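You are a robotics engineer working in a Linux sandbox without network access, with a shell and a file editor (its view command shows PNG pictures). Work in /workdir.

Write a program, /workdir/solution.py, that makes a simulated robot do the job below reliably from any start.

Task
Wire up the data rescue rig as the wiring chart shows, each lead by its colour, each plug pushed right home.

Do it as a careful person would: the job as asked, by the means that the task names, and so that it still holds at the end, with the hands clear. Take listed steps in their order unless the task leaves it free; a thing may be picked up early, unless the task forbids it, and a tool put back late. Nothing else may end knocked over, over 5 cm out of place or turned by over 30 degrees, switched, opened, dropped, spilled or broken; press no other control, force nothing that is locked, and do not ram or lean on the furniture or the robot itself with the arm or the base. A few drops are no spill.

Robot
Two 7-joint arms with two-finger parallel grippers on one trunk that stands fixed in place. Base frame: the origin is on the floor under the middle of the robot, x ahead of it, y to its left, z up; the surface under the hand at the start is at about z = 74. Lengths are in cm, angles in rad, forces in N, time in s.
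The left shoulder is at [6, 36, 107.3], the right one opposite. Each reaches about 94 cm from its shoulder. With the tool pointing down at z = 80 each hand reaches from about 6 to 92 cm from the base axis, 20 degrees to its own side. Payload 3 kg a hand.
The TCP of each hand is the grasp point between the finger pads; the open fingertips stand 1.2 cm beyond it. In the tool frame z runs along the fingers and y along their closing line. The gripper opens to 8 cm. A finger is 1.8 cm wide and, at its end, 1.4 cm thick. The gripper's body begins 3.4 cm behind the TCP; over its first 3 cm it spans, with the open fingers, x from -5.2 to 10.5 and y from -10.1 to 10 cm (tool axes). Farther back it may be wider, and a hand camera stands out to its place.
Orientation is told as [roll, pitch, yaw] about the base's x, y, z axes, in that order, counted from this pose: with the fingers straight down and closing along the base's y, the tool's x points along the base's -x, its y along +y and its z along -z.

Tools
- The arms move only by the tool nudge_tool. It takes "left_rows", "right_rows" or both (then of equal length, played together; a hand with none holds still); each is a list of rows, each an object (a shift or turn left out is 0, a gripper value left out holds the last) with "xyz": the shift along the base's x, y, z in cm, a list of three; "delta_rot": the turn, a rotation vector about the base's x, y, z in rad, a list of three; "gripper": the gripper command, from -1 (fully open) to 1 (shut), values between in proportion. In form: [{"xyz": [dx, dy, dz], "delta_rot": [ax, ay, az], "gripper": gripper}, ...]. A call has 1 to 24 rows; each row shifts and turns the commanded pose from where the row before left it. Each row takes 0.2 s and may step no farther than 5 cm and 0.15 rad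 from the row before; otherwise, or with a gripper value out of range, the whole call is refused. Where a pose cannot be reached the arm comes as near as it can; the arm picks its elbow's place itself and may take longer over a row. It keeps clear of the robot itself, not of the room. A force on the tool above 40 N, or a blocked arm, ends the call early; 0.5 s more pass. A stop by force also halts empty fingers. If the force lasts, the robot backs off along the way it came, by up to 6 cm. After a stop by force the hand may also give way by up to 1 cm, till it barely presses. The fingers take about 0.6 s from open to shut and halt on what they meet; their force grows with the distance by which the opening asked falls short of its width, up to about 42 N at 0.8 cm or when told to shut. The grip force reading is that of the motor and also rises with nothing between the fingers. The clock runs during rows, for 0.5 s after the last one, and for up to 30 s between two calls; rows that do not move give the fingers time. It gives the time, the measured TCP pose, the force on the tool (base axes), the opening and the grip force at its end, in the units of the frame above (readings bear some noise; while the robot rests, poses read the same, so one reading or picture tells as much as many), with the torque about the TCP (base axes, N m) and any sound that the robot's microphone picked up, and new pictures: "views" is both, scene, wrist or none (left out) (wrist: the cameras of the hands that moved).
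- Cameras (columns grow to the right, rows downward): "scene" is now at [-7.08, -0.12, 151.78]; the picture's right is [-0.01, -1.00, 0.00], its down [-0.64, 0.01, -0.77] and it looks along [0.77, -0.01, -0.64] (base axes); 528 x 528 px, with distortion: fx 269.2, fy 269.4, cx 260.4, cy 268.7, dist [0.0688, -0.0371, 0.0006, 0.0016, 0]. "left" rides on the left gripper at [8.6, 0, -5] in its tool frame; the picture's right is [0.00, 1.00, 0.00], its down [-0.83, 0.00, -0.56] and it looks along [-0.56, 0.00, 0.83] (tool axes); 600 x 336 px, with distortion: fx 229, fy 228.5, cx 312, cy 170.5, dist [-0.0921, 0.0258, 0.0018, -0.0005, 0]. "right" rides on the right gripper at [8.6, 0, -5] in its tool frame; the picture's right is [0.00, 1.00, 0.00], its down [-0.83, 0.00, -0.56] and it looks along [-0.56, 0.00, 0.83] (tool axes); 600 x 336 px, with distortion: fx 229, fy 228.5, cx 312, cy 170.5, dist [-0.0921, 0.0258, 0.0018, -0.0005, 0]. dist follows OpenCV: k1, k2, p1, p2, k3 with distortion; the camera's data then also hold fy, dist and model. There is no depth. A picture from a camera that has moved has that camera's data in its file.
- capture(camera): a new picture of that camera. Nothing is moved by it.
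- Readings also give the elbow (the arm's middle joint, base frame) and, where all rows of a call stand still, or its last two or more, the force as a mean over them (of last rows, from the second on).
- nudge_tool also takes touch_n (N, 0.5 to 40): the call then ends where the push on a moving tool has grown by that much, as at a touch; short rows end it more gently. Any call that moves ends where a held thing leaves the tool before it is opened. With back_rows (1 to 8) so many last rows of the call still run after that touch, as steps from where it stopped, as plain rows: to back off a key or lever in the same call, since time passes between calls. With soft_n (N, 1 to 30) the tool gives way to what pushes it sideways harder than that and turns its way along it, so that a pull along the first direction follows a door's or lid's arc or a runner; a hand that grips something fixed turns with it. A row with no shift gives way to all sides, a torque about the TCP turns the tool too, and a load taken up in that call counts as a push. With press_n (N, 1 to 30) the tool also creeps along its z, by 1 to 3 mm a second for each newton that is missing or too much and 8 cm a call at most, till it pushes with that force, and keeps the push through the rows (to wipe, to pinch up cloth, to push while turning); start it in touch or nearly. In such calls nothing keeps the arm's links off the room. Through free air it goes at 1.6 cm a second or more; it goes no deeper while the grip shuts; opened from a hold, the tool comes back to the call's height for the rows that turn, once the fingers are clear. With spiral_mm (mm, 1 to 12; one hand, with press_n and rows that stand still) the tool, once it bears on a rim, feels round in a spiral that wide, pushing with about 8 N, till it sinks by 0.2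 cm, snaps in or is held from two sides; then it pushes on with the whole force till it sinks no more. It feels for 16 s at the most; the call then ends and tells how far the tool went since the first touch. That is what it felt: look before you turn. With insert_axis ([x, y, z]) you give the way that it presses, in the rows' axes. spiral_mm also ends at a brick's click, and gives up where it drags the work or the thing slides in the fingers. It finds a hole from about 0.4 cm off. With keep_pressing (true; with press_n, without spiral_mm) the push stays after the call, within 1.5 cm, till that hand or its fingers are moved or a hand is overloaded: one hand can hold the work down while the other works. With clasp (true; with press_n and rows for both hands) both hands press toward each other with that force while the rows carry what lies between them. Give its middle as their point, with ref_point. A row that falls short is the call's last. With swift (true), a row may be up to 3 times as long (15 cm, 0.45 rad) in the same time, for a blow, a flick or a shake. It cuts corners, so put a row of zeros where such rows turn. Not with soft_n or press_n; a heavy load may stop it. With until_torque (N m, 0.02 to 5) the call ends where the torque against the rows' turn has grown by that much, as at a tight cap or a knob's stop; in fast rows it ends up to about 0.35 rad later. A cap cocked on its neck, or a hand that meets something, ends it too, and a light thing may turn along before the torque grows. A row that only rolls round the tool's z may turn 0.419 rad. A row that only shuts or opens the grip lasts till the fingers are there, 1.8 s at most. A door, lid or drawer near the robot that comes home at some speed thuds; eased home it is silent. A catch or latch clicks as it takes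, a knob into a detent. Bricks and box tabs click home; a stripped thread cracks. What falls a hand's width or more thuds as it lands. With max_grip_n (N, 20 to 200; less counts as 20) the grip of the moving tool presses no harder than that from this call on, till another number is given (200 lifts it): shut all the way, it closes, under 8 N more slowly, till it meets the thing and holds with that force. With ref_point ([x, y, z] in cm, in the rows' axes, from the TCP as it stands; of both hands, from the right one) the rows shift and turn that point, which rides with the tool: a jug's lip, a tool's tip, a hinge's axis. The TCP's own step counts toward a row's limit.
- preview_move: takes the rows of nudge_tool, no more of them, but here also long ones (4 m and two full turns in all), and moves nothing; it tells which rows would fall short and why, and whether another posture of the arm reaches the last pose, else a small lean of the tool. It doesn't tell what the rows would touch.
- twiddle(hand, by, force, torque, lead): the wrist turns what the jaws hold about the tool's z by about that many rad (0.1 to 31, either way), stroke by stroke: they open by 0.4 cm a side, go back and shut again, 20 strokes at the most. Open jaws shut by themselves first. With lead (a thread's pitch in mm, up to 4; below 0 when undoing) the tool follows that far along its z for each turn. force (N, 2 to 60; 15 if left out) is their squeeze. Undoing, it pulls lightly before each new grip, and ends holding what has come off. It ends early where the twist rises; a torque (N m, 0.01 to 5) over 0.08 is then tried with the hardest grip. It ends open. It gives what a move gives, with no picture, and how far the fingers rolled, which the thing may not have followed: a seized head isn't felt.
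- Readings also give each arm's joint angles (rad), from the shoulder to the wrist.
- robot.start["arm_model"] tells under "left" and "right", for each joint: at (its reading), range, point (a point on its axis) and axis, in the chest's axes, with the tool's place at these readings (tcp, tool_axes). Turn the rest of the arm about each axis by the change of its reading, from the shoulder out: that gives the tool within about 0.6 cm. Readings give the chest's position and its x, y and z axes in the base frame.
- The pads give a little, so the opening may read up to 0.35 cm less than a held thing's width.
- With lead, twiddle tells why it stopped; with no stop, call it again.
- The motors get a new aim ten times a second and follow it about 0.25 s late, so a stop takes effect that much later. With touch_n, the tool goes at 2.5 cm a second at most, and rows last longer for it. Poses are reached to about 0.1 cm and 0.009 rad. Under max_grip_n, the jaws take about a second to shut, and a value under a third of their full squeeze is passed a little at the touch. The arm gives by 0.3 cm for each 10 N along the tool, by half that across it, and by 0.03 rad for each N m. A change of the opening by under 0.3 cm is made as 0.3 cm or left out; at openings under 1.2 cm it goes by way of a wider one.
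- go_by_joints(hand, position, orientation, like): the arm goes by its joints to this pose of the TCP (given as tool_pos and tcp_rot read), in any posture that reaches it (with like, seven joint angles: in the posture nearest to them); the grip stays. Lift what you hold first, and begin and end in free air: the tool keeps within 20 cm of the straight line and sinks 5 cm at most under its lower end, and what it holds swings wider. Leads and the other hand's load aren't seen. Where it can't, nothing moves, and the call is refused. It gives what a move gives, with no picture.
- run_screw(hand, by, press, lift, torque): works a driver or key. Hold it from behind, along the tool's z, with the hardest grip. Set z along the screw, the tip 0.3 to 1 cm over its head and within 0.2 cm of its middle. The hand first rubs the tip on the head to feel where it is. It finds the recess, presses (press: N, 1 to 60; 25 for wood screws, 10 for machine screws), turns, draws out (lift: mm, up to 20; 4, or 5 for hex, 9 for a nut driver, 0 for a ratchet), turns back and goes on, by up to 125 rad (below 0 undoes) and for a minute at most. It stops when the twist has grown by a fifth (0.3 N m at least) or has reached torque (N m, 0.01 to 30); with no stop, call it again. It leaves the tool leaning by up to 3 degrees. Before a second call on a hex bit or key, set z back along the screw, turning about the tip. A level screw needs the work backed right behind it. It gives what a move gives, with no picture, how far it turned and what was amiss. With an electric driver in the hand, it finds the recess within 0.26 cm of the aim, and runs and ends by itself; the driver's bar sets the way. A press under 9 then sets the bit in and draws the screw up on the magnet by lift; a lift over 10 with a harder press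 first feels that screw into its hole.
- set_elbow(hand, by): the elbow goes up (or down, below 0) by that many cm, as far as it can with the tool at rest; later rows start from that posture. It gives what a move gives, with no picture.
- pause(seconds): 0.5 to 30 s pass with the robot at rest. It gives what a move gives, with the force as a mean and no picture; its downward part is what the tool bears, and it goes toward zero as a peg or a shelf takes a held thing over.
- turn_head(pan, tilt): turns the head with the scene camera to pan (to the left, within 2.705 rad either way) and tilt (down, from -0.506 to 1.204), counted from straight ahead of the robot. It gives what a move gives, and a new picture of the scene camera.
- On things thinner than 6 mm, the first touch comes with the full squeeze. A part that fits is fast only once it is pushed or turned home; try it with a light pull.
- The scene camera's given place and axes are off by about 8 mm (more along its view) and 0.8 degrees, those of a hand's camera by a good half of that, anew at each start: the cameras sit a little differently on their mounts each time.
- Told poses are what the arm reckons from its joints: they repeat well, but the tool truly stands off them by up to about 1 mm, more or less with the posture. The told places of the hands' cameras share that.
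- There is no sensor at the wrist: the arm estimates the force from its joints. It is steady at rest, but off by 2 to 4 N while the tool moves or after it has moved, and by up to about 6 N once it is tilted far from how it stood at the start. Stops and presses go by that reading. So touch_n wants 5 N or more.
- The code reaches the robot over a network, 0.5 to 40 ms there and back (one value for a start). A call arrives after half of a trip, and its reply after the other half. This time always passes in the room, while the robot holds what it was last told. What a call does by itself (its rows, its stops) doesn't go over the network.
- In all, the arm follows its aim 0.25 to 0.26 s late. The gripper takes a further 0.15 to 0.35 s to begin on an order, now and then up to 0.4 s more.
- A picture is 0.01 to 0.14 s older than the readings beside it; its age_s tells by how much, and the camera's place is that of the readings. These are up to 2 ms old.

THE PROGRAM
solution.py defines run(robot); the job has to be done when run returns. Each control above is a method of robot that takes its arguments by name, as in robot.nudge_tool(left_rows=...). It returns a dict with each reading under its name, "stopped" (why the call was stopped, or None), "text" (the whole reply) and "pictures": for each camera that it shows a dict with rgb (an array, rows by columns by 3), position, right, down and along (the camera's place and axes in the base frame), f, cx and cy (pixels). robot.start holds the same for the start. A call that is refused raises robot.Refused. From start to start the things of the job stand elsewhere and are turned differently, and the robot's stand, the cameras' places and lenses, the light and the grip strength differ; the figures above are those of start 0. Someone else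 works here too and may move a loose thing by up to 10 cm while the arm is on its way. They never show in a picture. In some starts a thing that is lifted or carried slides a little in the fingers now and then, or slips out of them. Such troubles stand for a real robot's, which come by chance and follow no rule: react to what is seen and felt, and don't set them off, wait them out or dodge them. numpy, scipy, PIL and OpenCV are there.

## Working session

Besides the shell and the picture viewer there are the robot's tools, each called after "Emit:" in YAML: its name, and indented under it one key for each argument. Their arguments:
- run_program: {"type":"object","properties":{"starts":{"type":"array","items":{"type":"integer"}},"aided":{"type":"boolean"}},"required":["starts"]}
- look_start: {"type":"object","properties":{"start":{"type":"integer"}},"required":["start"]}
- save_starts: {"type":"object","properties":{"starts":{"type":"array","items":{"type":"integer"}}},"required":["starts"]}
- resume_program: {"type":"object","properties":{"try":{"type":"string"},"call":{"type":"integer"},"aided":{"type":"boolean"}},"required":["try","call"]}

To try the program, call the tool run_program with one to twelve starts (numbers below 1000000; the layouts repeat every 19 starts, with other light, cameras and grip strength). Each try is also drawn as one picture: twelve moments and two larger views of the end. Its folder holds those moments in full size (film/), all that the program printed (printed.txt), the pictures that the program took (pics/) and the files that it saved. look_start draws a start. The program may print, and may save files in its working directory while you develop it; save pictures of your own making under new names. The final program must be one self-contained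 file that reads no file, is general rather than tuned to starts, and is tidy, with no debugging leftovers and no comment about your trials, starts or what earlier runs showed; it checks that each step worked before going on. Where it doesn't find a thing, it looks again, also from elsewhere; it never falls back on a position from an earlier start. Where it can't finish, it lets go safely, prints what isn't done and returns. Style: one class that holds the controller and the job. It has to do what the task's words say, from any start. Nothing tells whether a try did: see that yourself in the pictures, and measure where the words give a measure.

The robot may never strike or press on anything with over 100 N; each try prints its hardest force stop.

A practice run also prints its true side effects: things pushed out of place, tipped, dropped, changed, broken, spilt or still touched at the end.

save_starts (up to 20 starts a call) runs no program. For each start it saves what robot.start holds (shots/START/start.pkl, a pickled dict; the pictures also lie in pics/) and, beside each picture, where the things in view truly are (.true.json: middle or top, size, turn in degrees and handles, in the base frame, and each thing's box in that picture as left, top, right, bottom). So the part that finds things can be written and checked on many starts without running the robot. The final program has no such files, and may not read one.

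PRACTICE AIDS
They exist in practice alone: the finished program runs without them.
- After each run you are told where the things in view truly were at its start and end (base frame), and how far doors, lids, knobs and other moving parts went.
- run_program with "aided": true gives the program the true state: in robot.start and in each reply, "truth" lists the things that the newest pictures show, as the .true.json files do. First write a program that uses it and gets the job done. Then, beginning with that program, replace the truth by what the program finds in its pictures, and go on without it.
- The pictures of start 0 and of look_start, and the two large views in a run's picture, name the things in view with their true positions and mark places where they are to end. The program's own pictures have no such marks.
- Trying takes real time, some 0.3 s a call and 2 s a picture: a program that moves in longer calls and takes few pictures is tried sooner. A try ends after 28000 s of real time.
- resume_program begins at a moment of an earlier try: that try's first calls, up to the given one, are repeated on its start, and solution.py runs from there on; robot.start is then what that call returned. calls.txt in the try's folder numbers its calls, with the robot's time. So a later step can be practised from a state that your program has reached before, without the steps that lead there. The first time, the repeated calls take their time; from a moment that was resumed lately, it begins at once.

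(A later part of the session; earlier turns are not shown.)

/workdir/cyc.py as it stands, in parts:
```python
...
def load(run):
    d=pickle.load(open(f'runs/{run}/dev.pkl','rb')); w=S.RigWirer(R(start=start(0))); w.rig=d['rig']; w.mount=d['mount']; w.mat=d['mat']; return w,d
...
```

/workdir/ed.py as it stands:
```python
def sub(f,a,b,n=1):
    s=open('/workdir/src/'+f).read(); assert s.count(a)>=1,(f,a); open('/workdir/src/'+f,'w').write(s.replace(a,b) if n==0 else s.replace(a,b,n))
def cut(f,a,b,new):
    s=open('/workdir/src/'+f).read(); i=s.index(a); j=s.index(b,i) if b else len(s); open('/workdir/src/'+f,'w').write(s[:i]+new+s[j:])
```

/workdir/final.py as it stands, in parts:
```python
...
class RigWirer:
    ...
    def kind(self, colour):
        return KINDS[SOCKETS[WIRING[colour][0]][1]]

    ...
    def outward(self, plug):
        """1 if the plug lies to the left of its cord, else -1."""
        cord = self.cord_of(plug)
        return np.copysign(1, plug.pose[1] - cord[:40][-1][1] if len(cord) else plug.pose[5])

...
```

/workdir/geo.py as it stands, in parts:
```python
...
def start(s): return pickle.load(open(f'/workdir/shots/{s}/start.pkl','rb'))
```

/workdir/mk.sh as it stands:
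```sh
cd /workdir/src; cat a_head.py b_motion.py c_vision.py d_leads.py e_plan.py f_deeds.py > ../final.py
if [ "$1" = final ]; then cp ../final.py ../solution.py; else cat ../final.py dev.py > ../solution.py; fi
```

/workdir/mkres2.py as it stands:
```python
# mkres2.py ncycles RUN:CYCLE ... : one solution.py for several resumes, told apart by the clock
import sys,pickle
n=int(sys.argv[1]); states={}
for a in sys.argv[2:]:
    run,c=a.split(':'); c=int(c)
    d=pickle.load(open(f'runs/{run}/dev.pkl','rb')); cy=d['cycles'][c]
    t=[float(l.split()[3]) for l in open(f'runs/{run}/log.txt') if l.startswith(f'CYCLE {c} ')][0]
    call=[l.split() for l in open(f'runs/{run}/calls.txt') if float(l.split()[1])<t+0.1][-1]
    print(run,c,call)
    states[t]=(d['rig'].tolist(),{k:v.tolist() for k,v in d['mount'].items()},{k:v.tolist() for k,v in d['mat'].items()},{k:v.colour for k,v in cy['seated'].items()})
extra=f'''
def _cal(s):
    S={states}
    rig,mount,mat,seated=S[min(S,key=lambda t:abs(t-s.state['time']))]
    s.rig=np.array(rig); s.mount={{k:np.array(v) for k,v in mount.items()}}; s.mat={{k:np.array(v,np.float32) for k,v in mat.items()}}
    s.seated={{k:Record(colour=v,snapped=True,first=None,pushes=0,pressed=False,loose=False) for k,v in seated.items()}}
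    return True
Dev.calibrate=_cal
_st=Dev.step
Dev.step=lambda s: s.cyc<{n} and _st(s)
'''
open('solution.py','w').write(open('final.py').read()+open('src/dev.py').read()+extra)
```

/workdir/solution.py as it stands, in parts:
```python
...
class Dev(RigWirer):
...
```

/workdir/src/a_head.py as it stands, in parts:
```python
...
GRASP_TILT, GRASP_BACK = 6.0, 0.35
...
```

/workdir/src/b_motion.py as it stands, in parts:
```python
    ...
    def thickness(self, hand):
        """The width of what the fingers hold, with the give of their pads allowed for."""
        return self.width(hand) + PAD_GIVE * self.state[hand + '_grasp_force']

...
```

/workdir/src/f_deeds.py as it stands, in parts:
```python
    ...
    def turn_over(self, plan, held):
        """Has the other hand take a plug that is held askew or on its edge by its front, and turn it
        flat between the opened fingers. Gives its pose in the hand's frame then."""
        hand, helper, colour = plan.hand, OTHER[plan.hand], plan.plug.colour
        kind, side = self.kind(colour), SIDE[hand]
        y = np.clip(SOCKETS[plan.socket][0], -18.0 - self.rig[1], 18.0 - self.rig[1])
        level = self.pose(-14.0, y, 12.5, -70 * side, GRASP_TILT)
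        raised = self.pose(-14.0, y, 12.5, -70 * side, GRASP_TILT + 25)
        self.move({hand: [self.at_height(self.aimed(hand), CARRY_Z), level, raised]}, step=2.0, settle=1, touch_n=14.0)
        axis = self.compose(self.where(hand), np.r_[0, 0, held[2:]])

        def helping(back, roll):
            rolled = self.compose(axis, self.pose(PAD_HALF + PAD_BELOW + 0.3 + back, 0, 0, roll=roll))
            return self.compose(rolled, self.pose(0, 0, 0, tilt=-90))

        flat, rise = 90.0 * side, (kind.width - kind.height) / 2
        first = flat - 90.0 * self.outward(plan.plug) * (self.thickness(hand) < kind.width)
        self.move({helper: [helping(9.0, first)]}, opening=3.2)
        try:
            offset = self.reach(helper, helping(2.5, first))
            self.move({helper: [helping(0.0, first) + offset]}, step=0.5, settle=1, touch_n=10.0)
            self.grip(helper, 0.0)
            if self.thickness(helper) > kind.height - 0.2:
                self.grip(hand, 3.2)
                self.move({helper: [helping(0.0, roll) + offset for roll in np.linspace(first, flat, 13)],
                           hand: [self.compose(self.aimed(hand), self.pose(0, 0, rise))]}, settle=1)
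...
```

```bash
cd /workdir && for r in 041_start118 042_start96 043_start77; do sed -n '/turn over/,/start push/p' runs/$r/log.txt | cut -c1-170; done
```

```text
   turn over 1.28575
     453.0 right [-13.89 -17.2   12.56  -0.23 -30.6   69.93] lag [-0.11 -0.   -0.06] F [ 1. -0. -1.] 1.23 [-0.5  0.4  1.   2.5  1.   0.1 -1.8]  
     457.0 left [ -10.     -7.06   16.33   -0.4   -65.09 -110.04] lag [-0.15  0.1   0.07] F [ 1. -1. -4.] 3.25 [ 2.4 -1.3 -1.9  2.1 -0.1  0.6 -1.6]  
     458.3 left [ -12.06  -12.53   13.7    -0.29  -65.09 -109.92] lag [-0.11  0.02 -0.01] F [-0. -1. -2.] 3.25 [ 2.6 -1.3 -1.9  2.1 -0.1  0.5 -1.6]  
     460.2 left [ -13.    -14.59   12.63   -0.29  -65.09 -109.92] lag [-0.07 -0.04  0.  ] F [-0.  1. -2.] 3.25 [ 2.6 -1.4 -1.9  2.  -0.1  0.4 -1.6]  
     grip left 1.23 22.1  
     grip right 3.23 0.1  
     469.1 left [-12.96 -14.64  12.58 -65.37   0.11 -20.14] lag [-0.11  0.01  0.05] F [-0.  0. -2.] 1.23 [ 2.7 -1.1 -2.   2.   0.5  0.5 -0.5]  
     469.1 right [-13.9  -17.23  12.65   0.11 -31.    69.76] lag [-0.12 -0.02 -0.06] F [ 1.  1. -2.] 3.23 [-0.5  0.4  1.1  2.5  1.1  0.1 -1.8]  
     grip right 1.43 22.2  
     grip left 3.23 0.0  
     475.4 left [-26.48  51.98  29.86  -0.17   0.34   0.37] lag [-0.17 -0.    0.14] F [ 1.  1. -2.] 3.23 [ 0.3 -0.7 -0.8  2.6 -0.5  1.1 -0.2]  
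     476.7 right [-13.88 -17.22  12.54  -0.06  -5.79  69.81] lag [-0.12  0.02 -0.04] F [ 0.  1. -1.] 1.43 [ 0.2  0.2  0.3  2.5  0.   0.4 -0.8]  
     483.5 right [ -7.39 -17.19   4.35  -0.23  -5.79  -0.03] lag [-0.11 -0.01 -0.06] F [-0.  1. -0.] 1.41 [ 0.6  0.5 -0.1  2.2  0.   0.3  0.4]  
   fit pic 5 green guess [ -6.59 -17.19   3.26  -0.11   0.11  -0.04] -> [ -6.59 -17.15   3.26  -0.11   0.11  -0.04] 0.11
   fit pic 5 green guess [ -6.59 -17.19   3.26  -0.11   0.11  -0.04] -> [ -6.59 -17.15   3.08  -0.11  -1.77  -0.04] 0.06
     484.8 right [ -4.88 -17.21   4.5   -0.57  -3.78   0.08] lag [-0.08 -0.02 -0.  ] F [-1. -0. -2.] 1.41 [ 0.5  0.6 -0.1  2.1  0.1  0.4  0.4]  
     485.9 right [ -4.36 -17.25   4.51  -0.52  -3.78   0.08] lag [-0.08 -0.01 -0.02] F [-1.  1. -2.] 1.41 [ 0.5  0.6 -0.1  2.1  0.1  0.4  0.4]  
   start push [ -3.46 -17.24   4.5   -0.11  -4.02   0.  ]
   turn over 1.0085
     520.8 right [-13.96  -7.43  12.56   0.11 -30.94  70.03] lag [-0.04 -0.17 -0.06] F [ 2.  1. -0.] 0.93 [-0.3  0.5  0.9  2.4  0.6  0.1 -1.4]  
     524.8 left [-10.4    2.75  16.86   0.4   65.32  70.38] lag [ 0.08 -0.13 -0.08] F [-1.  0. -1.] 3.16 [-0.   0.6  0.4  1.9  1.1  1.1  0.8]  
     526.9 left [-12.35  -2.9   14.18   0.4   65.32  70.32] lag [ 0.03 -0.01 -0.16] F [-1.  1.  0.] 3.16 [0.  0.7 0.4 1.9 1.1 1.  0.8]  
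     528.8 left [-13.14  -5.05  12.91   0.4   65.32  70.32] lag [ 0.08 -0.01 -0.1 ] F [ 0.  1. -1.] 3.16 [0.1 0.7 0.4 1.9 1.2 1.  0.8]  
     grip left 0.93 30.9  
     grip right 3.25 0.0  
     537.2 left [-13.14  -5.07  12.87 -65.09   0.4  -20.26] lag [ 0.08  0.01 -0.06] F [ 1.  1. -0.] 0.93 [-0.1  0.7  0.6  1.9  1.1  0.9 -0.8]  
     537.2 right [-14.06  -7.62  12.8    0.11 -30.94  70.03] lag [ 0.   -0.15  0.  ] F [ 2. -0. -1.] 3.25 [-0.3  0.5  0.9  2.4  0.6  0.1 -1.4]  
     grip right 1.62 31.1  
     grip left 3.22 0.0  
     542.9 left [-31.64  57.05  30.18  -0.11   0.11  -0.15] lag [ 0.12  0.03 -0.18] F [1. 0. 0.] 3.22 [-0.8 -0.5  0.2  2.7  0.1  1.  -0.7]  
     544.2 right [-13.98  -7.46  12.52  -0.11  -6.3   69.92] lag [-0.02 -0.14 -0.02] F [1. 1. 0.] 1.62 [ 0.3  0.3  0.2  2.2  0.   0.5 -0.7]  
     551.2 right [-7.03 -7.51  4.19  0.11 -5.73  0.19] lag [-0.12 -0.09 -0.01] F [2. 0. 1.] 1.62 [ 0.6  0.7 -0.2  2.   0.1  0.4  0.4]  
   fit pic 5 blue guess [-6.19 -7.5   3.21  0.11  0.17  0.2 ] -> [-6.19 -7.51  3.21  0.11  0.17  0.2 ] 0.18
   fit pic 5 blue guess [-6.19 -7.5   3.21  0.11  0.17  0.2 ] -> [-6.19 -7.5   3.08  0.11  0.36  0.2 ] 0.14
     552.5 right [-4.55 -7.52  4.15  0.11 -5.73  0.19] lag [-0.1  -0.08  0.03] F [-0.  0. -2.] 1.62 [ 0.6  0.7 -0.2  1.9  0.1  0.5  0.4]  
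     553.8 right [-4.02 -7.56  4.25  0.11 -5.73  0.19] lag [-0.12 -0.12 -0.04] F [ 0.  1. -1.] 1.62 [ 0.6  0.7 -0.2  1.9  0.1  0.5  0.4]  
   start push [-3.15 -7.6   4.18  0.   -5.9  -0.  ]
   turn over 1.91225
     564.3 left [-13.98   6.43  12.54  -0.17 -31.   -69.82] lag [-0.02 -0.13 -0.04] F [-1. -0. -1.] 1.77 [ 0.2  0.4  0.4  2.3  1.1  0.2 -1.8]  
     567.6 right [-10.24  -3.57  16.85  65.09   0.4   20.6 ] lag [-0.05 -0.02 -0.06] F [ 5. -0. -3.] 3.16 [ 0.7  0.6 -0.5  1.9  1.4  1.5 -0.9]  
     569.0 right [-12.3    1.98  14.16  65.2    0.29  20.42] lag [-0.03 -0.03 -0.11] F [ 5. -0. -2.] 3.16 [ 0.8  0.7 -0.4  1.9  1.5  1.4 -0.9]  
     571.0 right [-13.13   4.16  13.04  65.2    0.29  20.42] lag [-0.01 -0.11 -0.15] F [ 4. -2. -2.] 3.16 [ 0.8  0.7 -0.4  1.9  1.5  1.4 -0.9]  
     grip right 1.8 28.8  
     grip left 3.2 0.1  
     577.6 right [-13.07   4.1   13.03  65.2    0.29  20.42] lag [-0.07 -0.05 -0.14] F [ 4. -0. -2.] 0.92 [ 0.8  0.7 -0.4  1.9  1.5  1.4 -0.9]  
     577.6 left [-14.05   6.64  12.79  -0.4  -30.77 -69.76] lag [-0.01 -0.17  0.01] F [ 0. -0. -3.] 3.2 [ 0.2  0.3  0.4  2.3  1.1  0.2 -1.8]  
     grip left 1.63 29.1  
     grip right 3.23 0.1  
     585.1 right [-31.66 -56.96  30.11   0.52   0.11   0.03] lag [ 0.03 -0.07 -0.11] F [ 2.  3. -1.] 3.23 [ 0.1 -0.6 -0.6  2.6 -0.4  1.1 -0.3]  
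     586.4 left [-13.93   6.47  12.45   0.    -6.07 -70.16] lag [-0.07 -0.17  0.05] F [ 0. -0. -1.] 1.63 [ 0.7  0.4 -0.1  2.2  0.2  0.5 -0.9]  
     593.4 left [-7.11  6.51  4.13 -0.4  -5.9   0.2 ] lag [-0.06 -0.21 -0.02] F [0. 2. 1.] 1.63 [ 0.9  0.7 -0.4  1.9  0.4  0.5  0.2]  
   fit pic 5 blue guess [-6.24  6.51  3.22 -0.17  0.17  0.18] -> [-6.24  6.48  3.22 -0.17  0.17  0.18] 0.2
   fit pic 5 blue guess [-6.24  6.51  3.22 -0.17  0.17  0.18] -> [-6.24  6.48  3.28 -0.17 -1.26  0.18] 0.18
     594.6 left [-4.59  6.45  4.11 -0.4  -5.9   0.2 ] lag [-0.08 -0.12 -0.  ] F [-0.  1.  1.] 1.63 [ 0.8  0.8 -0.4  1.9  0.4  0.5  0.2]  
     595.8 left [-4.17  6.35  4.07 -0.4  -5.9   0.2 ] lag [ 0.01 -0.15  0.04] F [-1.  0. -0.] 1.63 [ 0.8  0.8 -0.4  1.8  0.4  0.5  0.2]  
   start push [-3.18  6.32  4.11 -0.23 -6.07 -0.  ]
```

```bash
cd /workdir && cat > e1.py <<'EOF'
from ed import *
sub('f_deeds.py', '''        flat, rise = 90.0 * side, (kind.width - kind.height) / 2
        first = flat - 90.0 * self.outward(plan.plug) * (self.thickness(hand) < kind.width)
''', '''        on_edge, rise = self.thickness(hand) < kind.width, (kind.width - kind.height) / 2
        first, flat = (0.0, 90.0 * self.outward(plan.plug)) if on_edge else (90.0 * side, 90.0 * side)
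''')
EOF
python3 e1.py && bash mk.sh; grep -E "^CYCLE|PLAN grasp" runs/035_start96/log.txt | grep -B1 "PLAN grasp blue.*'left'" | cut -c1-120 | head; python3 mkres2.py 1 035_start118:9 035_start97:11 035_start96:13;  grep -A2 "^CYCLE 1[13] " runs/035_start9[67]/log.txt | grep PLAN | cut -c1-190
```

```text
CYCLE 11 t 435.7 pic 66 cpu 1.2 seats g-0.01 g-0.07 y0.02 y-0.06 r0.04 r-0.04
  PLAN grasp blue [-11.21  26.13   0.5    0.     0.    72.09] cost 9.5 {'socket': 'dock DATA', 'hand': 'left', 'gap': 0.
035_start118 9 ['256', '426.7', 's', 'capture']
035_start97 11 ['302', '465.9', 's', 'capture']
035_start96 13 ['329', '519.3', 's', 'capture']
runs/035_start96/log.txt-  PLAN grasp blue [-11.21  26.13   0.5    0.     0.    72.09] cost 9.5 {'socket': 'dock DATA', 'hand': 'left', 'gap': 0.15, 'draw': array([-16. ,  35. ,  11.1,   0. 
runs/035_start96/log.txt-  PLAN grasp blue [-10.06  -8.82   0.85  90.     0.   -42.06] cost 3.7 {'socket': 'cloner SOURCE', 'hand': 'right', 'gap': 0.42, 'draw': None, 'covered': np.False_}
runs/035_start97/log.txt-  PLAN grasp blue [-14.27  10.22   0.85  90.     0.    98.81] cost 1.6 {'socket': 'dock DATA', 'hand': 'left', 'gap': 0.15, 'draw': None, 'covered': np.False_}
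```

```bash
cd /workdir && cat >> solution.py <<'EOF'
_h=Dev.hands_for
Dev.hands_for=lambda s,c,p,k: [e for e in _h(s,c,p,k) if c!='blue' or e[1]=='left']
EOF
```

```text
(no output)
```

Emit:
resume_program:
  try: "035_start118"
  call: 256

```text
start 118: the program ran to its end; ended at 491 s after 35 calls; force stops 0; side effects: none; picture: runs/044_start118/film.png
truly, at the start (base frame, cm): red lead middle [49.8, 4.1, 74.4]; red plug middle [55.5, 25.3, 74.6], turned -15.0 degrees; red plug middle [43.4, -16.8, 74.6], turned 163.0 degrees; yellow lead middle [50.3, 7.0, 74.3]; yellow plug middle [49.4, 32.5, 74.6], turned 2.0 degrees; yellow plug middle [51.4, -18.5, 74.6], turned -178.0 degrees; blue lead middle [60.8, -10.3, 74.2]; blue plug middle [60.6, 11.7, 74.5], turned 1.0 degrees; blue plug middle [61.1, -32.3, 74.5], turned -179.0 degrees; green lead middle [54.1, -7.0, 74.3]; green plug middle [55.2, 15.2, 74.6], turned -3.0 degrees; green plug middle [53.1, -29.2, 74.6], turned 177.0 degrees; cleaning pen middle [59.9, 54.7, 80.3], turned -90.0 degrees; screen cleaner middle [53.3, 54.7, 79.6], turned -90.0 degrees; wiring chart middle [88.1, 12.6, 87.3], turned -88.0 degrees; swab tube middle [56.6, 61.3, 79.7], turned -90.0 degrees
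truly, at the end (base frame, cm): red lead middle [54.5, 22.1, 75.8]; red plug middle [62.2, 35.3, 77.2], turned 84.0 degrees; red plug middle [62.2, 17.7, 77.2], turned -90.0 degrees; yellow lead middle [50.4, 14.5, 75.2]; yellow plug middle [62.2, 27.7, 77.2], turned -90.0 degrees; yellow plug middle [62.2, 2.2, 77.2], turned -90.0 degrees; blue lead middle [52.7, -2.0, 74.9]; blue plug middle [60.3, 11.6, 74.5], turned -44.0 degrees; blue plug middle [62.2, -2.6, 77.2], turned -90.0 degrees; green lead middle [49.5, -24.6, 75.2]; green plug middle [50.0, -11.4, 75.0], turned -37.0 degrees; green plug middle [62.4, -21.1, 77.2], turned -90.0 degrees; soft brush middle [50.0, 61.3, 79.9], turned -90.0 degrees; screen cleaner middle [53.3, 54.7, 79.6], turned -90.0 degrees; swab tube middle [56.6, 61.3, 79.7], turned -90.0 degrees; cleaning pen middle [59.9, 54.7, 80.3], turned -90.0 degrees
Trying again: the left hand fell short
Not done: blue into dock DATA, green into cloner LAN
 0:g-gT1.29!
```

Emit:
resume_program:
  try: "035_start96"
  call: 329

```text
start 96: the program ran to its end; ended at 600 s after 50 calls; force stops 0; side effects: none; picture: runs/045_start96/film.png
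truly, at the start (base frame, cm): red lead middle [58.9, 4.9, 74.3]; red plug middle [59.6, 26.3, 74.6], turned -11.0 degrees; red plug middle [59.7, -16.6, 74.6], turned 171.0 degrees; yellow lead middle [53.4, 10.0, 74.3]; yellow plug middle [56.4, 35.3, 74.6], turned -7.0 degrees; yellow plug middle [50.5, -15.4, 74.6], turned 173.0 degrees; blue lead middle [65.4, 5.6, 74.2]; blue plug middle [65.4, 27.6, 74.5], turned 0.0 degrees; blue plug middle [65.4, -16.4, 74.5], turned 180.0 degrees; green lead middle [55.2, -7.1, 74.4]; green plug middle [61.4, 13.2, 74.7], turned -38.0 degrees; green plug middle [54.8, -29.0, 74.6], turned 172.0 degrees; lithium cell middle [66.7, -54.7, 75.3], turned 90.0 degrees; lithium cell middle [61.5, -54.7, 75.3], turned -90.0 degrees; lithium cell middle [71.9, -54.7, 75.3], turned -90.0 degrees; cleaning pen middle [64.9, 49.7, 80.3], turned -90.0 degrees
truly, at the end (base frame, cm): red lead middle [56.6, 19.9, 75.4]; red plug middle [67.2, 12.7, 77.2], turned -90.0 degrees; yellow lead middle [56.0, 6.8, 75.6]; yellow plug middle [67.2, -2.8, 77.2], turned -90.0 degrees; blue lead middle [58.8, 4.9, 75.8]; blue plug middle [67.2, 6.3, 77.2], turned -90.0 degrees; blue plug middle [67.2, -7.6, 77.1], turned -90.0 degrees; green lead middle [56.8, -19.1, 75.5]; green plug middle [67.4, -17.2, 77.2], turned -90.0 degrees; green plug middle [67.4, -26.1, 77.2], turned -90.0 degrees; soft brush middle [55.0, 56.3, 79.9], turned -90.0 degrees; screen cleaner middle [58.3, 49.7, 79.6], turned -90.0 degrees; swab tube middle [61.6, 56.3, 79.7], turned -90.0 degrees; cleaning pen middle [64.9, 49.7, 80.3], turned -90.0 degrees; lithium cell middle [61.5, -54.7, 75.3], turned -90.0 degrees; lithium cell middle [61.5, -64.3, 75.3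], turned 90.0 degrees
All eight plugs are home.
 0:g-bT1.01.
```

Emit:
resume_program:
  try: "035_start97"
  call: 302

```text
start 97: the program ran to its end; ended at 548 s after 47 calls; force stops 0; side effects: none; picture: runs/046_start97/film.png
truly, at the start (base frame, cm): red lead middle [49.1, 25.5, 74.3]; red plug middle [52.3, 47.3, 74.6], turned -9.0 degrees; red plug middle [45.8, 3.7, 74.6], turned 171.0 degrees; yellow lead middle [51.0, 7.3, 74.3]; yellow plug middle [52.7, 32.8, 74.6], turned -4.0 degrees; yellow plug middle [49.5, -18.2, 74.6], turned 176.0 degrees; blue lead middle [58.0, 8.0, 74.2]; blue plug middle [57.7, 30.0, 74.5], turned 1.0 degrees; blue plug middle [58.4, -14.0, 74.5], turned -179.0 degrees; green lead middle [55.0, -4.8, 74.3]; green plug middle [56.3, 17.4, 74.6], turned -3.0 degrees; green plug middle [53.8, -26.9, 74.6], turned 177.0 degrees; cleaning pen middle [59.9, 59.7, 80.3], turned -90.0 degrees; screen cleaner middle [53.3, 59.7, 79.6], turned -90.0 degrees; soft brush middle [50.0, 66.3, 79.9], turned -90.0 degrees; swab tube middle [56.6, 66.3, 79.7], turned -90.0 degrees
truly, at the end (base frame, cm): red lead middle [51.1, 31.6, 75.5]; red plug middle [62.2, 40.3, 77.2], turned -90.0 degrees; red plug middle [62.2, 22.7, 77.2], turned -90.0 degrees; yellow lead middle [50.3, 19.1, 75.4]; yellow plug middle [62.2, 32.7, 77.2], turned -90.0 degrees; yellow plug middle [62.2, 7.2, 77.1], turned -90.0 degrees; blue lead middle [52.2, 8.0, 75.5]; blue plug middle [62.2, 16.3, 77.2], turned -90.0 degrees; blue plug middle [62.2, 2.4, 77.2], turned -90.0 degrees; green lead middle [51.0, -13.2, 75.5]; green plug middle [62.4, -7.2, 77.2], turned -90.0 degrees; green plug middle [62.4, -16.1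, 77.1], turned -90.0 degrees; soft brush middle [50.0, 66.3, 79.9], turned -90.0 degrees; screen cleaner middle [53.3, 59.7, 79.6], turned -90.0 degrees; swab tube middle [56.6, 66.3, 79.7], turned -90.0 degrees; cleaning pen middle [59.9, 59.7, 80.3], turned -90.0 degrees
All eight plugs are home.
 0:g-bT1.00.
```

```bash
cd /workdir && for r in 044_start118 045_start96 046_start97; do sed -n '/turn over/,/fit pic/p' runs/$r/log.txt | cut -c1-170; done
```

```text
   turn over 1.28575
     452.9 right [-13.86 -17.24  12.5   -0.23 -30.77  70.1 ] lag [-0.14  0.04  0.  ] F [ 1.  0. -1.] 1.23 [-0.5  0.4  1.1  2.5  1.   0.1 -1.8]  
     456.2 left [-10.23  -6.94  16.27   1.09  65.2   70.79] lag [ 0.09 -0.02  0.05] F [-0.  1. -2.] 3.25 [0.4 0.5 0.  2.  1.3 1.2 0.7]  
     457.5 left [-12.12 -12.44  13.58   0.4   65.2   70.39] lag [-0.03 -0.08  0.  ] F [ 2. -0. -3.] 3.25 [0.5 0.6 0.1 2.  1.4 1.1 0.7]  
     459.4 left [-12.96 -14.71  12.56   0.4   65.32  70.39] lag [ 0.02 -0.01 -0.03] F [ 1.  0. -2.] 3.25 [0.5 0.6 0.1 1.9 1.4 1.1 0.7]  
     grip left 1.23 21.8  
     grip right 3.23 0.1  
     468.1 left [-13.   -14.65  12.47  64.69   8.48 155.99] lag [0. 0. 0.] F [-1. -0. -3.] 1.23 [ 0.8  0.6 -0.2  1.9  1.6  1.2  2.1]  
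     468.1 right [-13.97 -17.28  12.61  -0.23 -30.71  70.1 ] lag [0. 0. 0.] F [-0.  1. -2.] 3.23 [-0.5  0.4  1.1  2.5  1.   0.1 -1.8]  
     grip right 1.44 22.6  
     grip left 3.23 0.0  
     472.2 left [-11.56  -6.07  16.33  67.32  11.23 149.57] lag [0. 0. 0.] F [ 0. -1. -2.] 3.23 [ 0.9  0.6 -0.6  2.   1.5  1.5  2. ]  
  TROUBLE the left hand fell short
     473.5 right [-13.92 -17.26  13.61   0.11  -6.3   69.76] lag [-0.05 -0.02  0.  ] F [-1.  0. -1.] 1.41 [ 0.1  0.2  0.3  2.5  0.   0.4 -0.8]  
     479.1 right [-13.77 -17.37   2.29  -0.17  -6.7   69.47] lag [0. 0. 0.] F [ 1. -0.  4.] 1.41 [ 0.2  0.5  0.2  2.4 -0.1  0.2 -0.7]  stopped in row 8 (right hand): the 
     grip right 2.6 0.1  
     482.8 right [-13.9  -17.31  15.92   0.    -6.13  69.98] lag [ 0.13 -0.06  0.08] F [ 1. -0. -2.] 2.6 [ 0.1  0.1  0.4  2.5  0.1  0.5 -0.8]  
   straighten left
     484.3 left [-11.61  -6.06  22.73  67.09  11.23 149.74] lag [ 0.05 -0.01  3.27] F [-0. -1. -3.] 3.23 [ 1.2  0.6 -1.   2.   1.6  1.7  2.1]  
   turn over 1.008
     544.9 left [-14.03  -7.59  12.52  -0.11 -30.71 -69.65] lag [ 0.03 -0.01 -0.02] F [-2.  1.  0.] 0.93 [ 0.   0.6  0.6  2.1 -0.3  0.1 -0.4]  
     548.7 right [-10.34 -17.85  16.56   0.4   65.43 -69.37] lag [ 0.08  0.08 -0.1 ] F [ 2.  2. -1.] 3.22 [ 0.1  0.5 -0.1  2.   1.1  1.4  0.6]  
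     550.0 right [-12.38 -12.32  13.87   0.52  65.37 -69.31] lag [ 0.07  0.08 -0.15] F [ 2. -0. -1.] 3.22 [ 0.2  0.5 -0.1  2.   1.2  1.4  0.6]  
     551.9 right [-13.07 -10.16  12.63   0.4   65.43 -69.37] lag [ 0.04  0.13 -0.11] F [ 0.  1. -1.] 3.22 [ 0.2  0.6 -0.   2.   1.2  1.3  0.6]  
     grip right 0.93 30.6  
     grip left 3.22 0.0  
     560.6 right [ -13.11  -10.15   12.68  -64.97    2.35 -158.75] lag [ 0.08  0.12 -0.16] F [ 2.  1. -0.] 0.93 [ 0.5  0.6 -0.3  2.   1.3  1.4  2.1]  
     560.6 left [-14.03  -7.42  12.83  -0.11 -30.71 -70.17] lag [-0.03 -0.01 -0.03] F [-0.  0. -1.] 3.22 [ 0.   0.6  0.7  2.1 -0.3  0.1 -0.4]  
     grip left 1.59 30.9  
     grip right 3.22 0.1  
     568.8 right [-31.67 -57.13  30.01  -0.17  -0.11   0.13] lag [ 0.18  0.21 -0.01] F [2. 2. 1.] 3.22 [ 0.6 -1.  -1.   2.6 -0.8  1.3  0.1]  
     570.1 left [-14.01  -7.59  12.46  -0.23  -5.79 -69.88] lag [ 0.01 -0.01  0.04] F [ 0. -0.  1.] 1.59 [ 0.3  0.6  0.5  1.9 -0.4  0.7 -0.3]  
     577.0 left [-7.04 -7.64  4.5  -0.29 -5.73  0.13] lag [-0.07  0.04 -0.02] F [ 1.  1. -0.] 1.59 [ 0.6  0.8  0.1  1.6 -0.3  0.6  0.8]  
   fit pic 5 blue guess [-6.24 -7.64  3.22 -0.11  0.06  0.12] -> [-6.24 -7.73  3.22 -0.11  0.06  0.12] 0.13
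   turn over 1.00225
     497.0 left [-14.13   6.37  12.54   0.   -30.94 -69.92] lag [ 0.13 -0.07 -0.04] F [2. 0. 1.] 0.92 [ 0.4  0.2  0.   2.5  1.4  0.4 -2.1]  
     501.5 right [-10.47  -3.66  16.82  -0.4   65.32 -70.21] lag [ 0.01 -0.02 -0.08] F [-1. -2.  2.] 3.17 [0.3 0.5 0.2 1.9 1.3 1.1 0.8]  
     502.8 right [-12.46   1.85  14.11  -0.4   65.32 -70.21] lag [-0.02  0.01 -0.1 ] F [-1.  0.  3.] 3.17 [0.4 0.6 0.2 1.9 1.4 1.  0.7]  
     504.7 right [-13.28   3.97  12.97  -0.4   65.32 -70.21] lag [ 0.    0.03 -0.11] F [ 0. -0.  3.] 3.17 [0.4 0.7 0.2 1.9 1.4 0.9 0.7]  
     grip right 0.9 33.1  
     grip left 3.23 0.0  
     513.4 right [-13.25   4.02  12.96  65.09  -0.11  19.92] lag [-0.03 -0.02 -0.1 ] F [-0. -1.  2.] 0.9 [ 0.4  0.7  0.3  1.9  1.4  0.9 -0.8]  
     513.4 left [-14.13   6.52  12.83   0.   -30.94 -69.92] lag [ 0.06 -0.05 -0.03] F [ 0. -1.  1.] 3.23 [ 0.4  0.1  0.   2.5  1.4  0.4 -2.1]  
     grip left 1.63 32.5  
     grip right 3.21 0.1  
     519.6 right [-26.45 -67.    30.04   0.     0.     0.26] lag [ 0.04  0.   -0.04] F [ 1.  1. -1.] 3.21 [-0.4 -0.5 -0.2  2.7 -0.1  1.  -0.5]  
     520.9 left [-14.07   6.39  12.42   0.29  -5.79 -70.09] lag [ 0.07 -0.09  0.08] F [ 2. -1. -1.] 1.63 [ 0.7  0.2 -0.3  2.5  0.3  0.4 -1. ]  
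     527.9 left [-7.2   6.39  4.11  0.17 -5.9  -0.31] lag [ 0.08 -0.09  0.05] F [1. 0. 1.] 1.63 [ 0.9  0.6 -0.4  2.3  0.6  0.3 -0. ]  
   fit pic 5 blue guess [-6.39  6.39  3.15  0.06  0.17 -0.3 ] -> [-6.39  6.33  3.15  0.06  0.17 -0.3 ] 0.18
```

```bash
cd /workdir && python3 -c "
import pickle,glob
s=pickle.load(open(glob.glob('shots/*/start.pkl')[0],'rb'))
m=s['arm_model']['left']; print([j['range'] for j in (m['joints'] if 'joints' in m else [])] or m)
" | cut -c1-600; cat > e1.py <<'EOF'
from ed import *
sub('f_deeds.py', "-70 * side, GRASP_TILT + 25)", "-70 * side, GRASP_TILT + 25, 20 * side)")
EOF
python3 e1.py && bash mk.sh; python3 mkres2.py 1 035_start118:9 035_start97:11 035_start96:13 025_start80:12
```

```text
{'at': [0.27873, -0.09093, 0.12497, 2.28813, 0.01431, 0.94475, 0.39427], 'range': [[-2.86234, 2.86234], [-1.72788, 1.72788], [-2.86234, 2.86234], [0.10472, 3.03687], [-2.86234, 2.86234], [-0.57596, 3.12414], [-3.64774, 2.07694]], 'point': [[6.0, 36.0, 0.0], [6.0, 36.0, 0.0], [3.24, 36.79, 31.47], [10.8, 33.56, 32.21], [43.92, 19.63, 16.36], [43.92, 19.63, 16.36], [52.03, 16.24, 5.65]], 'axis': [[0.0, 0.0, -1.0], [0.2752, 0.9614, 0.0], [0.0873, -0.025, -0.9959], [0.3923, 0.9198, 0.0113], [-0.7474, 0.3115, 0.5869], [0.3846, 0.9231, -0.0003], [0.0011, -0.0001, 1.0]], 'slides': [False, False, Fals
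035_start118 9 ['256', '426.7', 's', 'capture']
035_start97 11 ['302', '465.9', 's', 'capture']
035_start96 13 ['329', '519.3', 's', 'capture']
025_start80 12 ['297', '487.1', 's', 'capture']
```

Emit:
resume_program:
  try: "035_start118"
  call: 256

```text
start 118: the program ran to its end; ended at 507 s after 49 calls; force stops 0; side effects: none; picture: runs/047_start118/film.png
truly, at the start (base frame, cm): red lead middle [49.8, 4.1, 74.4]; red plug middle [55.5, 25.3, 74.6], turned -15.0 degrees; red plug middle [43.4, -16.8, 74.6], turned 163.0 degrees; yellow lead middle [50.3, 7.0, 74.3]; yellow plug middle [49.4, 32.5, 74.6], turned 2.0 degrees; yellow plug middle [51.4, -18.5, 74.6], turned -178.0 degrees; blue lead middle [60.8, -10.3, 74.2]; blue plug middle [60.6, 11.7, 74.5], turned 1.0 degrees; blue plug middle [61.1, -32.3, 74.5], turned -179.0 degrees; green lead middle [54.1, -7.0, 74.3]; green plug middle [55.2, 15.2, 74.6], turned -3.0 degrees; green plug middle [53.1, -29.2, 74.6], turned 177.0 degrees; cleaning pen middle [59.9, 54.7, 80.3], turned -90.0 degrees; screen cleaner middle [53.3, 54.7, 79.6], turned -90.0 degrees; wiring chart middle [88.1, 12.6, 87.3], turned -88.0 degrees; swab tube middle [56.6, 61.3, 79.7], turned -90.0 degrees
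truly, at the end (base frame, cm): red lead middle [54.5, 22.1, 75.8]; red plug middle [62.2, 35.3, 77.2], turned 84.0 degrees; red plug middle [62.2, 17.7, 77.2], turned -90.0 degrees; yellow lead middle [50.4, 14.5, 75.2]; yellow plug middle [62.2, 27.7, 77.2], turned -90.0 degrees; yellow plug middle [62.2, 2.2, 77.2], turned -90.0 degrees; blue lead middle [52.9, -2.3, 75.3]; blue plug middle [60.4, 11.5, 74.5], turned -35.0 degrees; blue plug middle [62.2, -2.6, 77.2], turned -90.0 degrees; green lead middle [51.8, -20.1, 75.8]; green plug middle [62.4, -12.2, 77.2], turned -90.0 degrees; green plug middle [62.4, -21.1, 77.2], turned -90.0 degrees; soft brush middle [50.0, 61.3, 79.9], turned -90.0 degrees; screen cleaner middle [53.3, 54.7, 79.6], turned -90.0 degrees; swab tube middle [56.6, 61.3, 79.7], turned -90.0 degrees; cleaning pen middle [59.9, 54.7, 80.3], turned -90.0 degrees
Not done: blue into dock DATA
 0:g-gT1.29.
```

Emit:
resume_program:
  try: "035_start96"
  call: 329

```text
start 96: the program ran to its end; ended at 593 s after 47 calls; force stops 0; side effects: none; picture: runs/048_start96/film.png
truly, at the start (base frame, cm): red lead middle [58.9, 4.9, 74.3]; red plug middle [59.6, 26.3, 74.6], turned -11.0 degrees; red plug middle [59.7, -16.6, 74.6], turned 171.0 degrees; yellow lead middle [53.4, 10.0, 74.3]; yellow plug middle [56.4, 35.3, 74.6], turned -7.0 degrees; yellow plug middle [50.5, -15.4, 74.6], turned 173.0 degrees; blue lead middle [65.4, 5.6, 74.2]; blue plug middle [65.4, 27.6, 74.5], turned 0.0 degrees; blue plug middle [65.4, -16.4, 74.5], turned 180.0 degrees; green lead middle [55.2, -7.1, 74.4]; green plug middle [61.4, 13.2, 74.7], turned -38.0 degrees; green plug middle [54.8, -29.0, 74.6], turned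 172.0 degrees; lithium cell middle [66.7, -54.7, 75.3], turned 90.0 degrees; lithium cell middle [61.5, -54.7, 75.3], turned -90.0 degrees; lithium cell middle [71.9, -54.7, 75.3], turned -90.0 degrees; cleaning pen middle [64.9, 49.7, 80.3], turned -90.0 degrees
truly, at the end (base frame, cm): red lead middle [57.0, 18.8, 75.5]; red plug middle [67.2, 30.3, 77.2], turned -90.0 degrees; red plug middle [67.2, 12.7, 77.2], turned -90.0 degrees; yellow lead middle [56.5, 6.4, 75.6]; yellow plug middle [67.2, 22.7, 77.2], turned -90.0 degrees; yellow plug middle [67.2, -2.8, 77.2], turned -90.0 degrees; blue lead middle [58.1, 2.5, 75.4]; blue plug middle [67.2, 6.3, 77.2], turned -90.0 degrees; blue plug middle [67.2, -7.6, 77.1], turned -90.0 degrees; green lead middle [56.8, -19.0, 75.5]; green plug middle [67.4, -17.2, 77.2], turned -90.0 degrees; green plug middle [67.4, -26.1, 77.2], turned -90.0 degrees; soft brush middle [55.0, 56.3, 79.9], turned -90.0 degrees; screen cleaner middle [58.3, 49.7, 79.6], turned -90.0 degrees; swab tube middle [61.6, 56.3, 79.7], turned -90.0 degrees; cleaning pen middle [64.9, 49.7, 80.3], turned -90.0 degrees
All eight plugs are home.
 0:g-bT1.01.
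```

Emit:
resume_program:
  try: "035_start97"
  call: 302

```text
start 97: the program ran to its end; ended at 545 s after 46 calls; force stops 0; side effects: none; picture: runs/049_start97/film.png
truly, at the start (base frame, cm): red lead middle [49.1, 25.5, 74.3]; red plug middle [52.3, 47.3, 74.6], turned -9.0 degrees; red plug middle [45.8, 3.7, 74.6], turned 171.0 degrees; yellow lead middle [51.0, 7.3, 74.3]; yellow plug middle [52.7, 32.8, 74.6], turned -4.0 degrees; yellow plug middle [49.5, -18.2, 74.6], turned 176.0 degrees; blue lead middle [58.0, 8.0, 74.2]; blue plug middle [57.7, 30.0, 74.5], turned 1.0 degrees; blue plug middle [58.4, -14.0, 74.5], turned -179.0 degrees; green lead middle [55.0, -4.8, 74.3]; green plug middle [56.3, 17.4, 74.6], turned -3.0 degrees; green plug middle [53.8, -26.9, 74.6], turned 177.0 degrees; cleaning pen middle [59.9, 59.7, 80.3], turned -90.0 degrees; screen cleaner middle [53.3, 59.7, 79.6], turned -90.0 degrees; soft brush middle [50.0, 66.3, 79.9], turned -90.0 degrees; swab tube middle [56.6, 66.3, 79.7], turned -90.0 degrees
truly, at the end (base frame, cm): red lead middle [51.1, 31.6, 75.5]; red plug middle [62.2, 40.3, 77.2], turned -90.0 degrees; red plug middle [62.2, 22.7, 77.2], turned -90.0 degrees; yellow lead middle [50.3, 19.1, 75.3]; yellow plug middle [62.2, 32.7, 77.2], turned -90.0 degrees; yellow plug middle [62.2, 7.2, 77.1], turned -90.0 degrees; blue lead middle [52.1, 7.7, 75.5]; blue plug middle [62.2, 16.3, 77.2], turned -90.0 degrees; blue plug middle [62.2, 2.4, 77.2], turned -90.0 degrees; green lead middle [51.0, -13.2, 75.5]; green plug middle [62.4, -7.2, 77.2], turned -90.0 degrees; green plug middle [62.4, -16.1, 77.1], turned -90.0 degrees; soft brush middle [50.0, 66.3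, 79.9], turned -90.0 degrees; screen cleaner middle [53.3, 59.7, 79.6], turned -90.0 degrees; swab tube middle [56.6, 66.3, 79.7], turned -90.0 degrees; cleaning pen middle [59.9, 59.7, 80.3], turned -90.0 degrees
All eight plugs are home.
 0:g-bT1.00.
```

```bash
cd /workdir && for r in 047_start118 048_start96 049_start97; do sed -n '/turn over/,/fit pic/p' runs/$r/log.txt | grep -v grip | cut -c1-170; done
```

```text
   turn over 1.28575
     453.7 right [-13.9  -17.26  12.55 -20.11 -30.88  69.87] lag [-0.1   0.06 -0.05] F [ 1.  0. -1.] 1.23 [-0.   0.3  0.5  2.7  0.1 -0.5 -0.8]  
     457.3 left [ -9.47  -7.41  16.46 -33.69  58.9   29.65] lag [0.01 0.04 0.11] F [ 2.  0. -3.] 3.25 [ 0.5  0.5 -0.1  1.9  1.3  1.2  0.4]  
     458.6 left [-11.65 -12.8   13.74 -34.15  58.73  29.36] lag [-0.04  0.    0.04] F [-0. -0. -2.] 3.25 [ 0.5  0.6 -0.   1.9  1.4  1.1  0.4]  
     460.3 left [-12.58 -14.93  12.72 -34.15  58.73  29.36] lag [-0.    0.04  0.02] F [-0.  1. -1.] 3.25 [ 0.6  0.6 -0.   1.9  1.4  1.1  0.4]  
     470.0 left [-12.51 -14.91  12.65  63.31  16.79 149.4 ] lag [-0.07  0.02  0.09] F [ 1.  0. -2.] 1.23 [ 0.6  0.6 -0.1  1.9  1.5  1.1  1.9]  
     470.0 right [-13.94 -17.26  12.66 -20.11 -30.77  69.87] lag [-0.11  0.02 -0.08] F [ 0.  1. -1.] 3.23 [-0.   0.3  0.5  2.7  0.1 -0.5 -0.8]  
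     477.7 left [-26.77  52.03  29.93  -0.23  -0.17  -0.03] lag [ 0.12 -0.05  0.07] F [-0.  0. -1.] 3.23 [ 0.3 -0.8 -0.9  2.6 -0.6  1.2 -0.1]  
     479.2 right [-13.94 -17.23  12.54  -0.11  -5.9   69.98] lag [-0.06  0.03 -0.04] F [-1.  0. -1.] 1.43 [ 0.2  0.2  0.3  2.5  0.   0.4 -0.8]  
     486.0 right [ -7.42 -17.21   4.31  -0.57  -5.61   0.2 ] lag [-0.13  0.01 -0.  ] F [-1.  0. -2.] 1.43 [ 0.6  0.5 -0.1  2.2  0.1  0.3  0.4]  
   fit pic 5 green guess [ -6.58 -17.21   3.2   -0.4    0.17   0.16] -> [ -6.58 -17.16   3.2   -0.4    0.17   0.16] 0.14
   turn over 1.00725
     545.7 right [-13.95  -7.58  12.61 -19.71 -30.77  69.63] lag [-0.05 -0.02 -0.11] F [ 1. -1. -2.] 0.93 [ 0.3  0.4  0.2  2.5 -0.  -0.4 -0.6]  
     549.1 left [ -9.6    2.18  16.72 -34.09  58.79  29.07] lag [ 0.05  0.08 -0.01] F [-0. -1.  1.] 3.25 [0.1 0.6 0.3 1.8 1.1 1.2 0.5]  
     550.5 left [-11.76  -3.22  14.   -34.21  58.67  29.12] lag [-0.03  0.05 -0.07] F [-1.  0.  0.] 3.25 [0.1 0.7 0.3 1.8 1.1 1.1 0.4]  
     552.2 left [-12.7   -5.23  12.85 -34.21  58.67  29.12] lag [ 0.02  0.03 -0.06] F [-1.  0.  1.] 3.25 [0.2 0.7 0.3 1.8 1.2 1.  0.4]  
     558.9 left [-12.63  -5.23  12.79 -63.6  -16.9  -30.69] lag [-0.05  0.03 -0.  ] F [-0.  2. -0.] 0.93 [ 0.   0.7  0.5  1.8  1.1  1.  -1.1]  
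     558.9 right [-14.11  -7.79  12.86 -19.71 -30.77  69.69] lag [-0.06  0.07 -0.08] F [ 1. -1. -2.] 3.22 [ 0.3  0.4  0.2  2.5 -0.  -0.4 -0.6]  
     564.8 left [-31.57  56.93  30.01  -0.52   0.23  -0.1 ] lag [ 0.05  0.15 -0.01] F [-0. -1.  2.] 3.22 [-0.8 -0.5  0.2  2.7  0.1  1.  -0.7]  
     566.3 right [-13.95  -7.64  12.54  -0.11  -6.02  70.32] lag [-0.05  0.04 -0.04] F [ 1.  1. -1.] 1.59 [ 0.3  0.3  0.3  2.2 -0.   0.5 -0.7]  
     573.1 right [-7.19 -7.68  4.52 -0.11 -5.39 -0.1 ] lag [ 0.03  0.08 -0.09] F [2. 1. 1.] 1.59 [ 0.6  0.6 -0.1  2.   0.   0.4  0.5]  
   fit pic 5 blue guess [-6.34 -7.68  3.29 -0.11  0.4  -0.11] -> [-6.34 -7.67  3.29 -0.11  0.4  -0.11] 0.13
   turn over 1.0015
     497.2 left [-14.15   6.32  12.45  19.82 -30.88 -69.81] lag [ 0.15 -0.02  0.05] F [ 1. -0.  1.] 0.92 [ 0.6  0.2 -0.1  2.4  2.5  0.1 -3.1]  
     500.7 right [ -9.91  -3.31  16.81  33.52  58.79 -29.47] lag [ 0.   -0.12 -0.01] F [-1. -4.  2.] 3.17 [0.4 0.6 0.1 1.9 1.3 1.1 0.4]  
     502.0 right [-12.07   2.09  14.03  34.09  58.67 -29.13] lag [-0.07 -0.09 -0.01] F [-1. -2.  2.] 3.17 [0.5 0.6 0.1 1.8 1.4 1.  0.4]  
     503.7 right [-13.07   4.05  12.87  34.09  58.67 -29.13] lag [-0.01 -0.04  0.07] F [-2. -1.  3.] 3.17 [0.5 0.7 0.2 1.8 1.4 1.  0.4]  
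     510.4 right [-13.04   4.03  12.88  63.48 -16.73  30.29] lag [-0.04 -0.02  0.06] F [-1.  1.  3.] 0.92 [ 0.5  0.7  0.2  1.8  1.4  1.  -1.2]  
     510.4 left [-14.24   6.46  12.7   19.82 -30.88 -69.92] lag [ 0.07 -0.04  0.08] F [ 2. -1.  2.] 3.23 [ 0.6  0.2 -0.1  2.4  2.5  0.1 -3.1]  
     516.7 right [-26.4  -66.85  29.89  -0.11  -0.11   0.21] lag [-0.01 -0.15  0.11] F [1. 3. 1.] 3.21 [-0.4 -0.5 -0.2  2.7 -0.1  1.  -0.5]  
     518.6 left [-14.07   6.33  12.46   0.    -5.73 -70.21] lag [ 0.07 -0.03  0.04] F [ 2. -2. -1.] 1.61 [ 0.6  0.2 -0.2  2.5  0.3  0.4 -1. ]  
     525.7 left [-7.2   6.39  4.05  0.   -5.61 -0.14] lag [ 0.06 -0.09  0.07] F [ 2. -2.  0.] 1.61 [ 0.8  0.6 -0.4  2.3  0.5  0.3  0. ]  
   fit pic 5 blue guess [-6.36  6.38  3.13 -0.17  0.29 -0.15] -> [-6.36  6.34  3.13 -0.17  0.29 -0.15] 0.18
```

```bash
cd /workdir && cat mk.sh && wc -l src/*.py && ls runs | tail -30
```

```text
cd /workdir/src; cat a_head.py b_motion.py c_vision.py d_leads.py e_plan.py f_deeds.py > ../final.py
if [ "$1" = final ]; then cp ../final.py ../solution.py; else cat ../final.py dev.py > ../solution.py; fi
   84 src/a_head.py
  136 src/b_motion.py
  158 src/c_vision.py
  290 src/d_leads.py
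   66 src/dev.py
    9 src/dev1.py
  364 src/e_plan.py
  319 src/f_deeds.py
 1426 total
031_start85
032_start77
033_start77
034_start77
035_start100
035_start104
035_start108
035_start112
035_start115
035_start118
035_start131
035_start95
035_start96
035_start97
035_start98
035_start99
036_start96
037_start80
038_start118
039_start77
040_start118
041_start118
042_start96
043_start77
044_start118
045_start96
046_start97
047_start118
048_start96
049_start97
```

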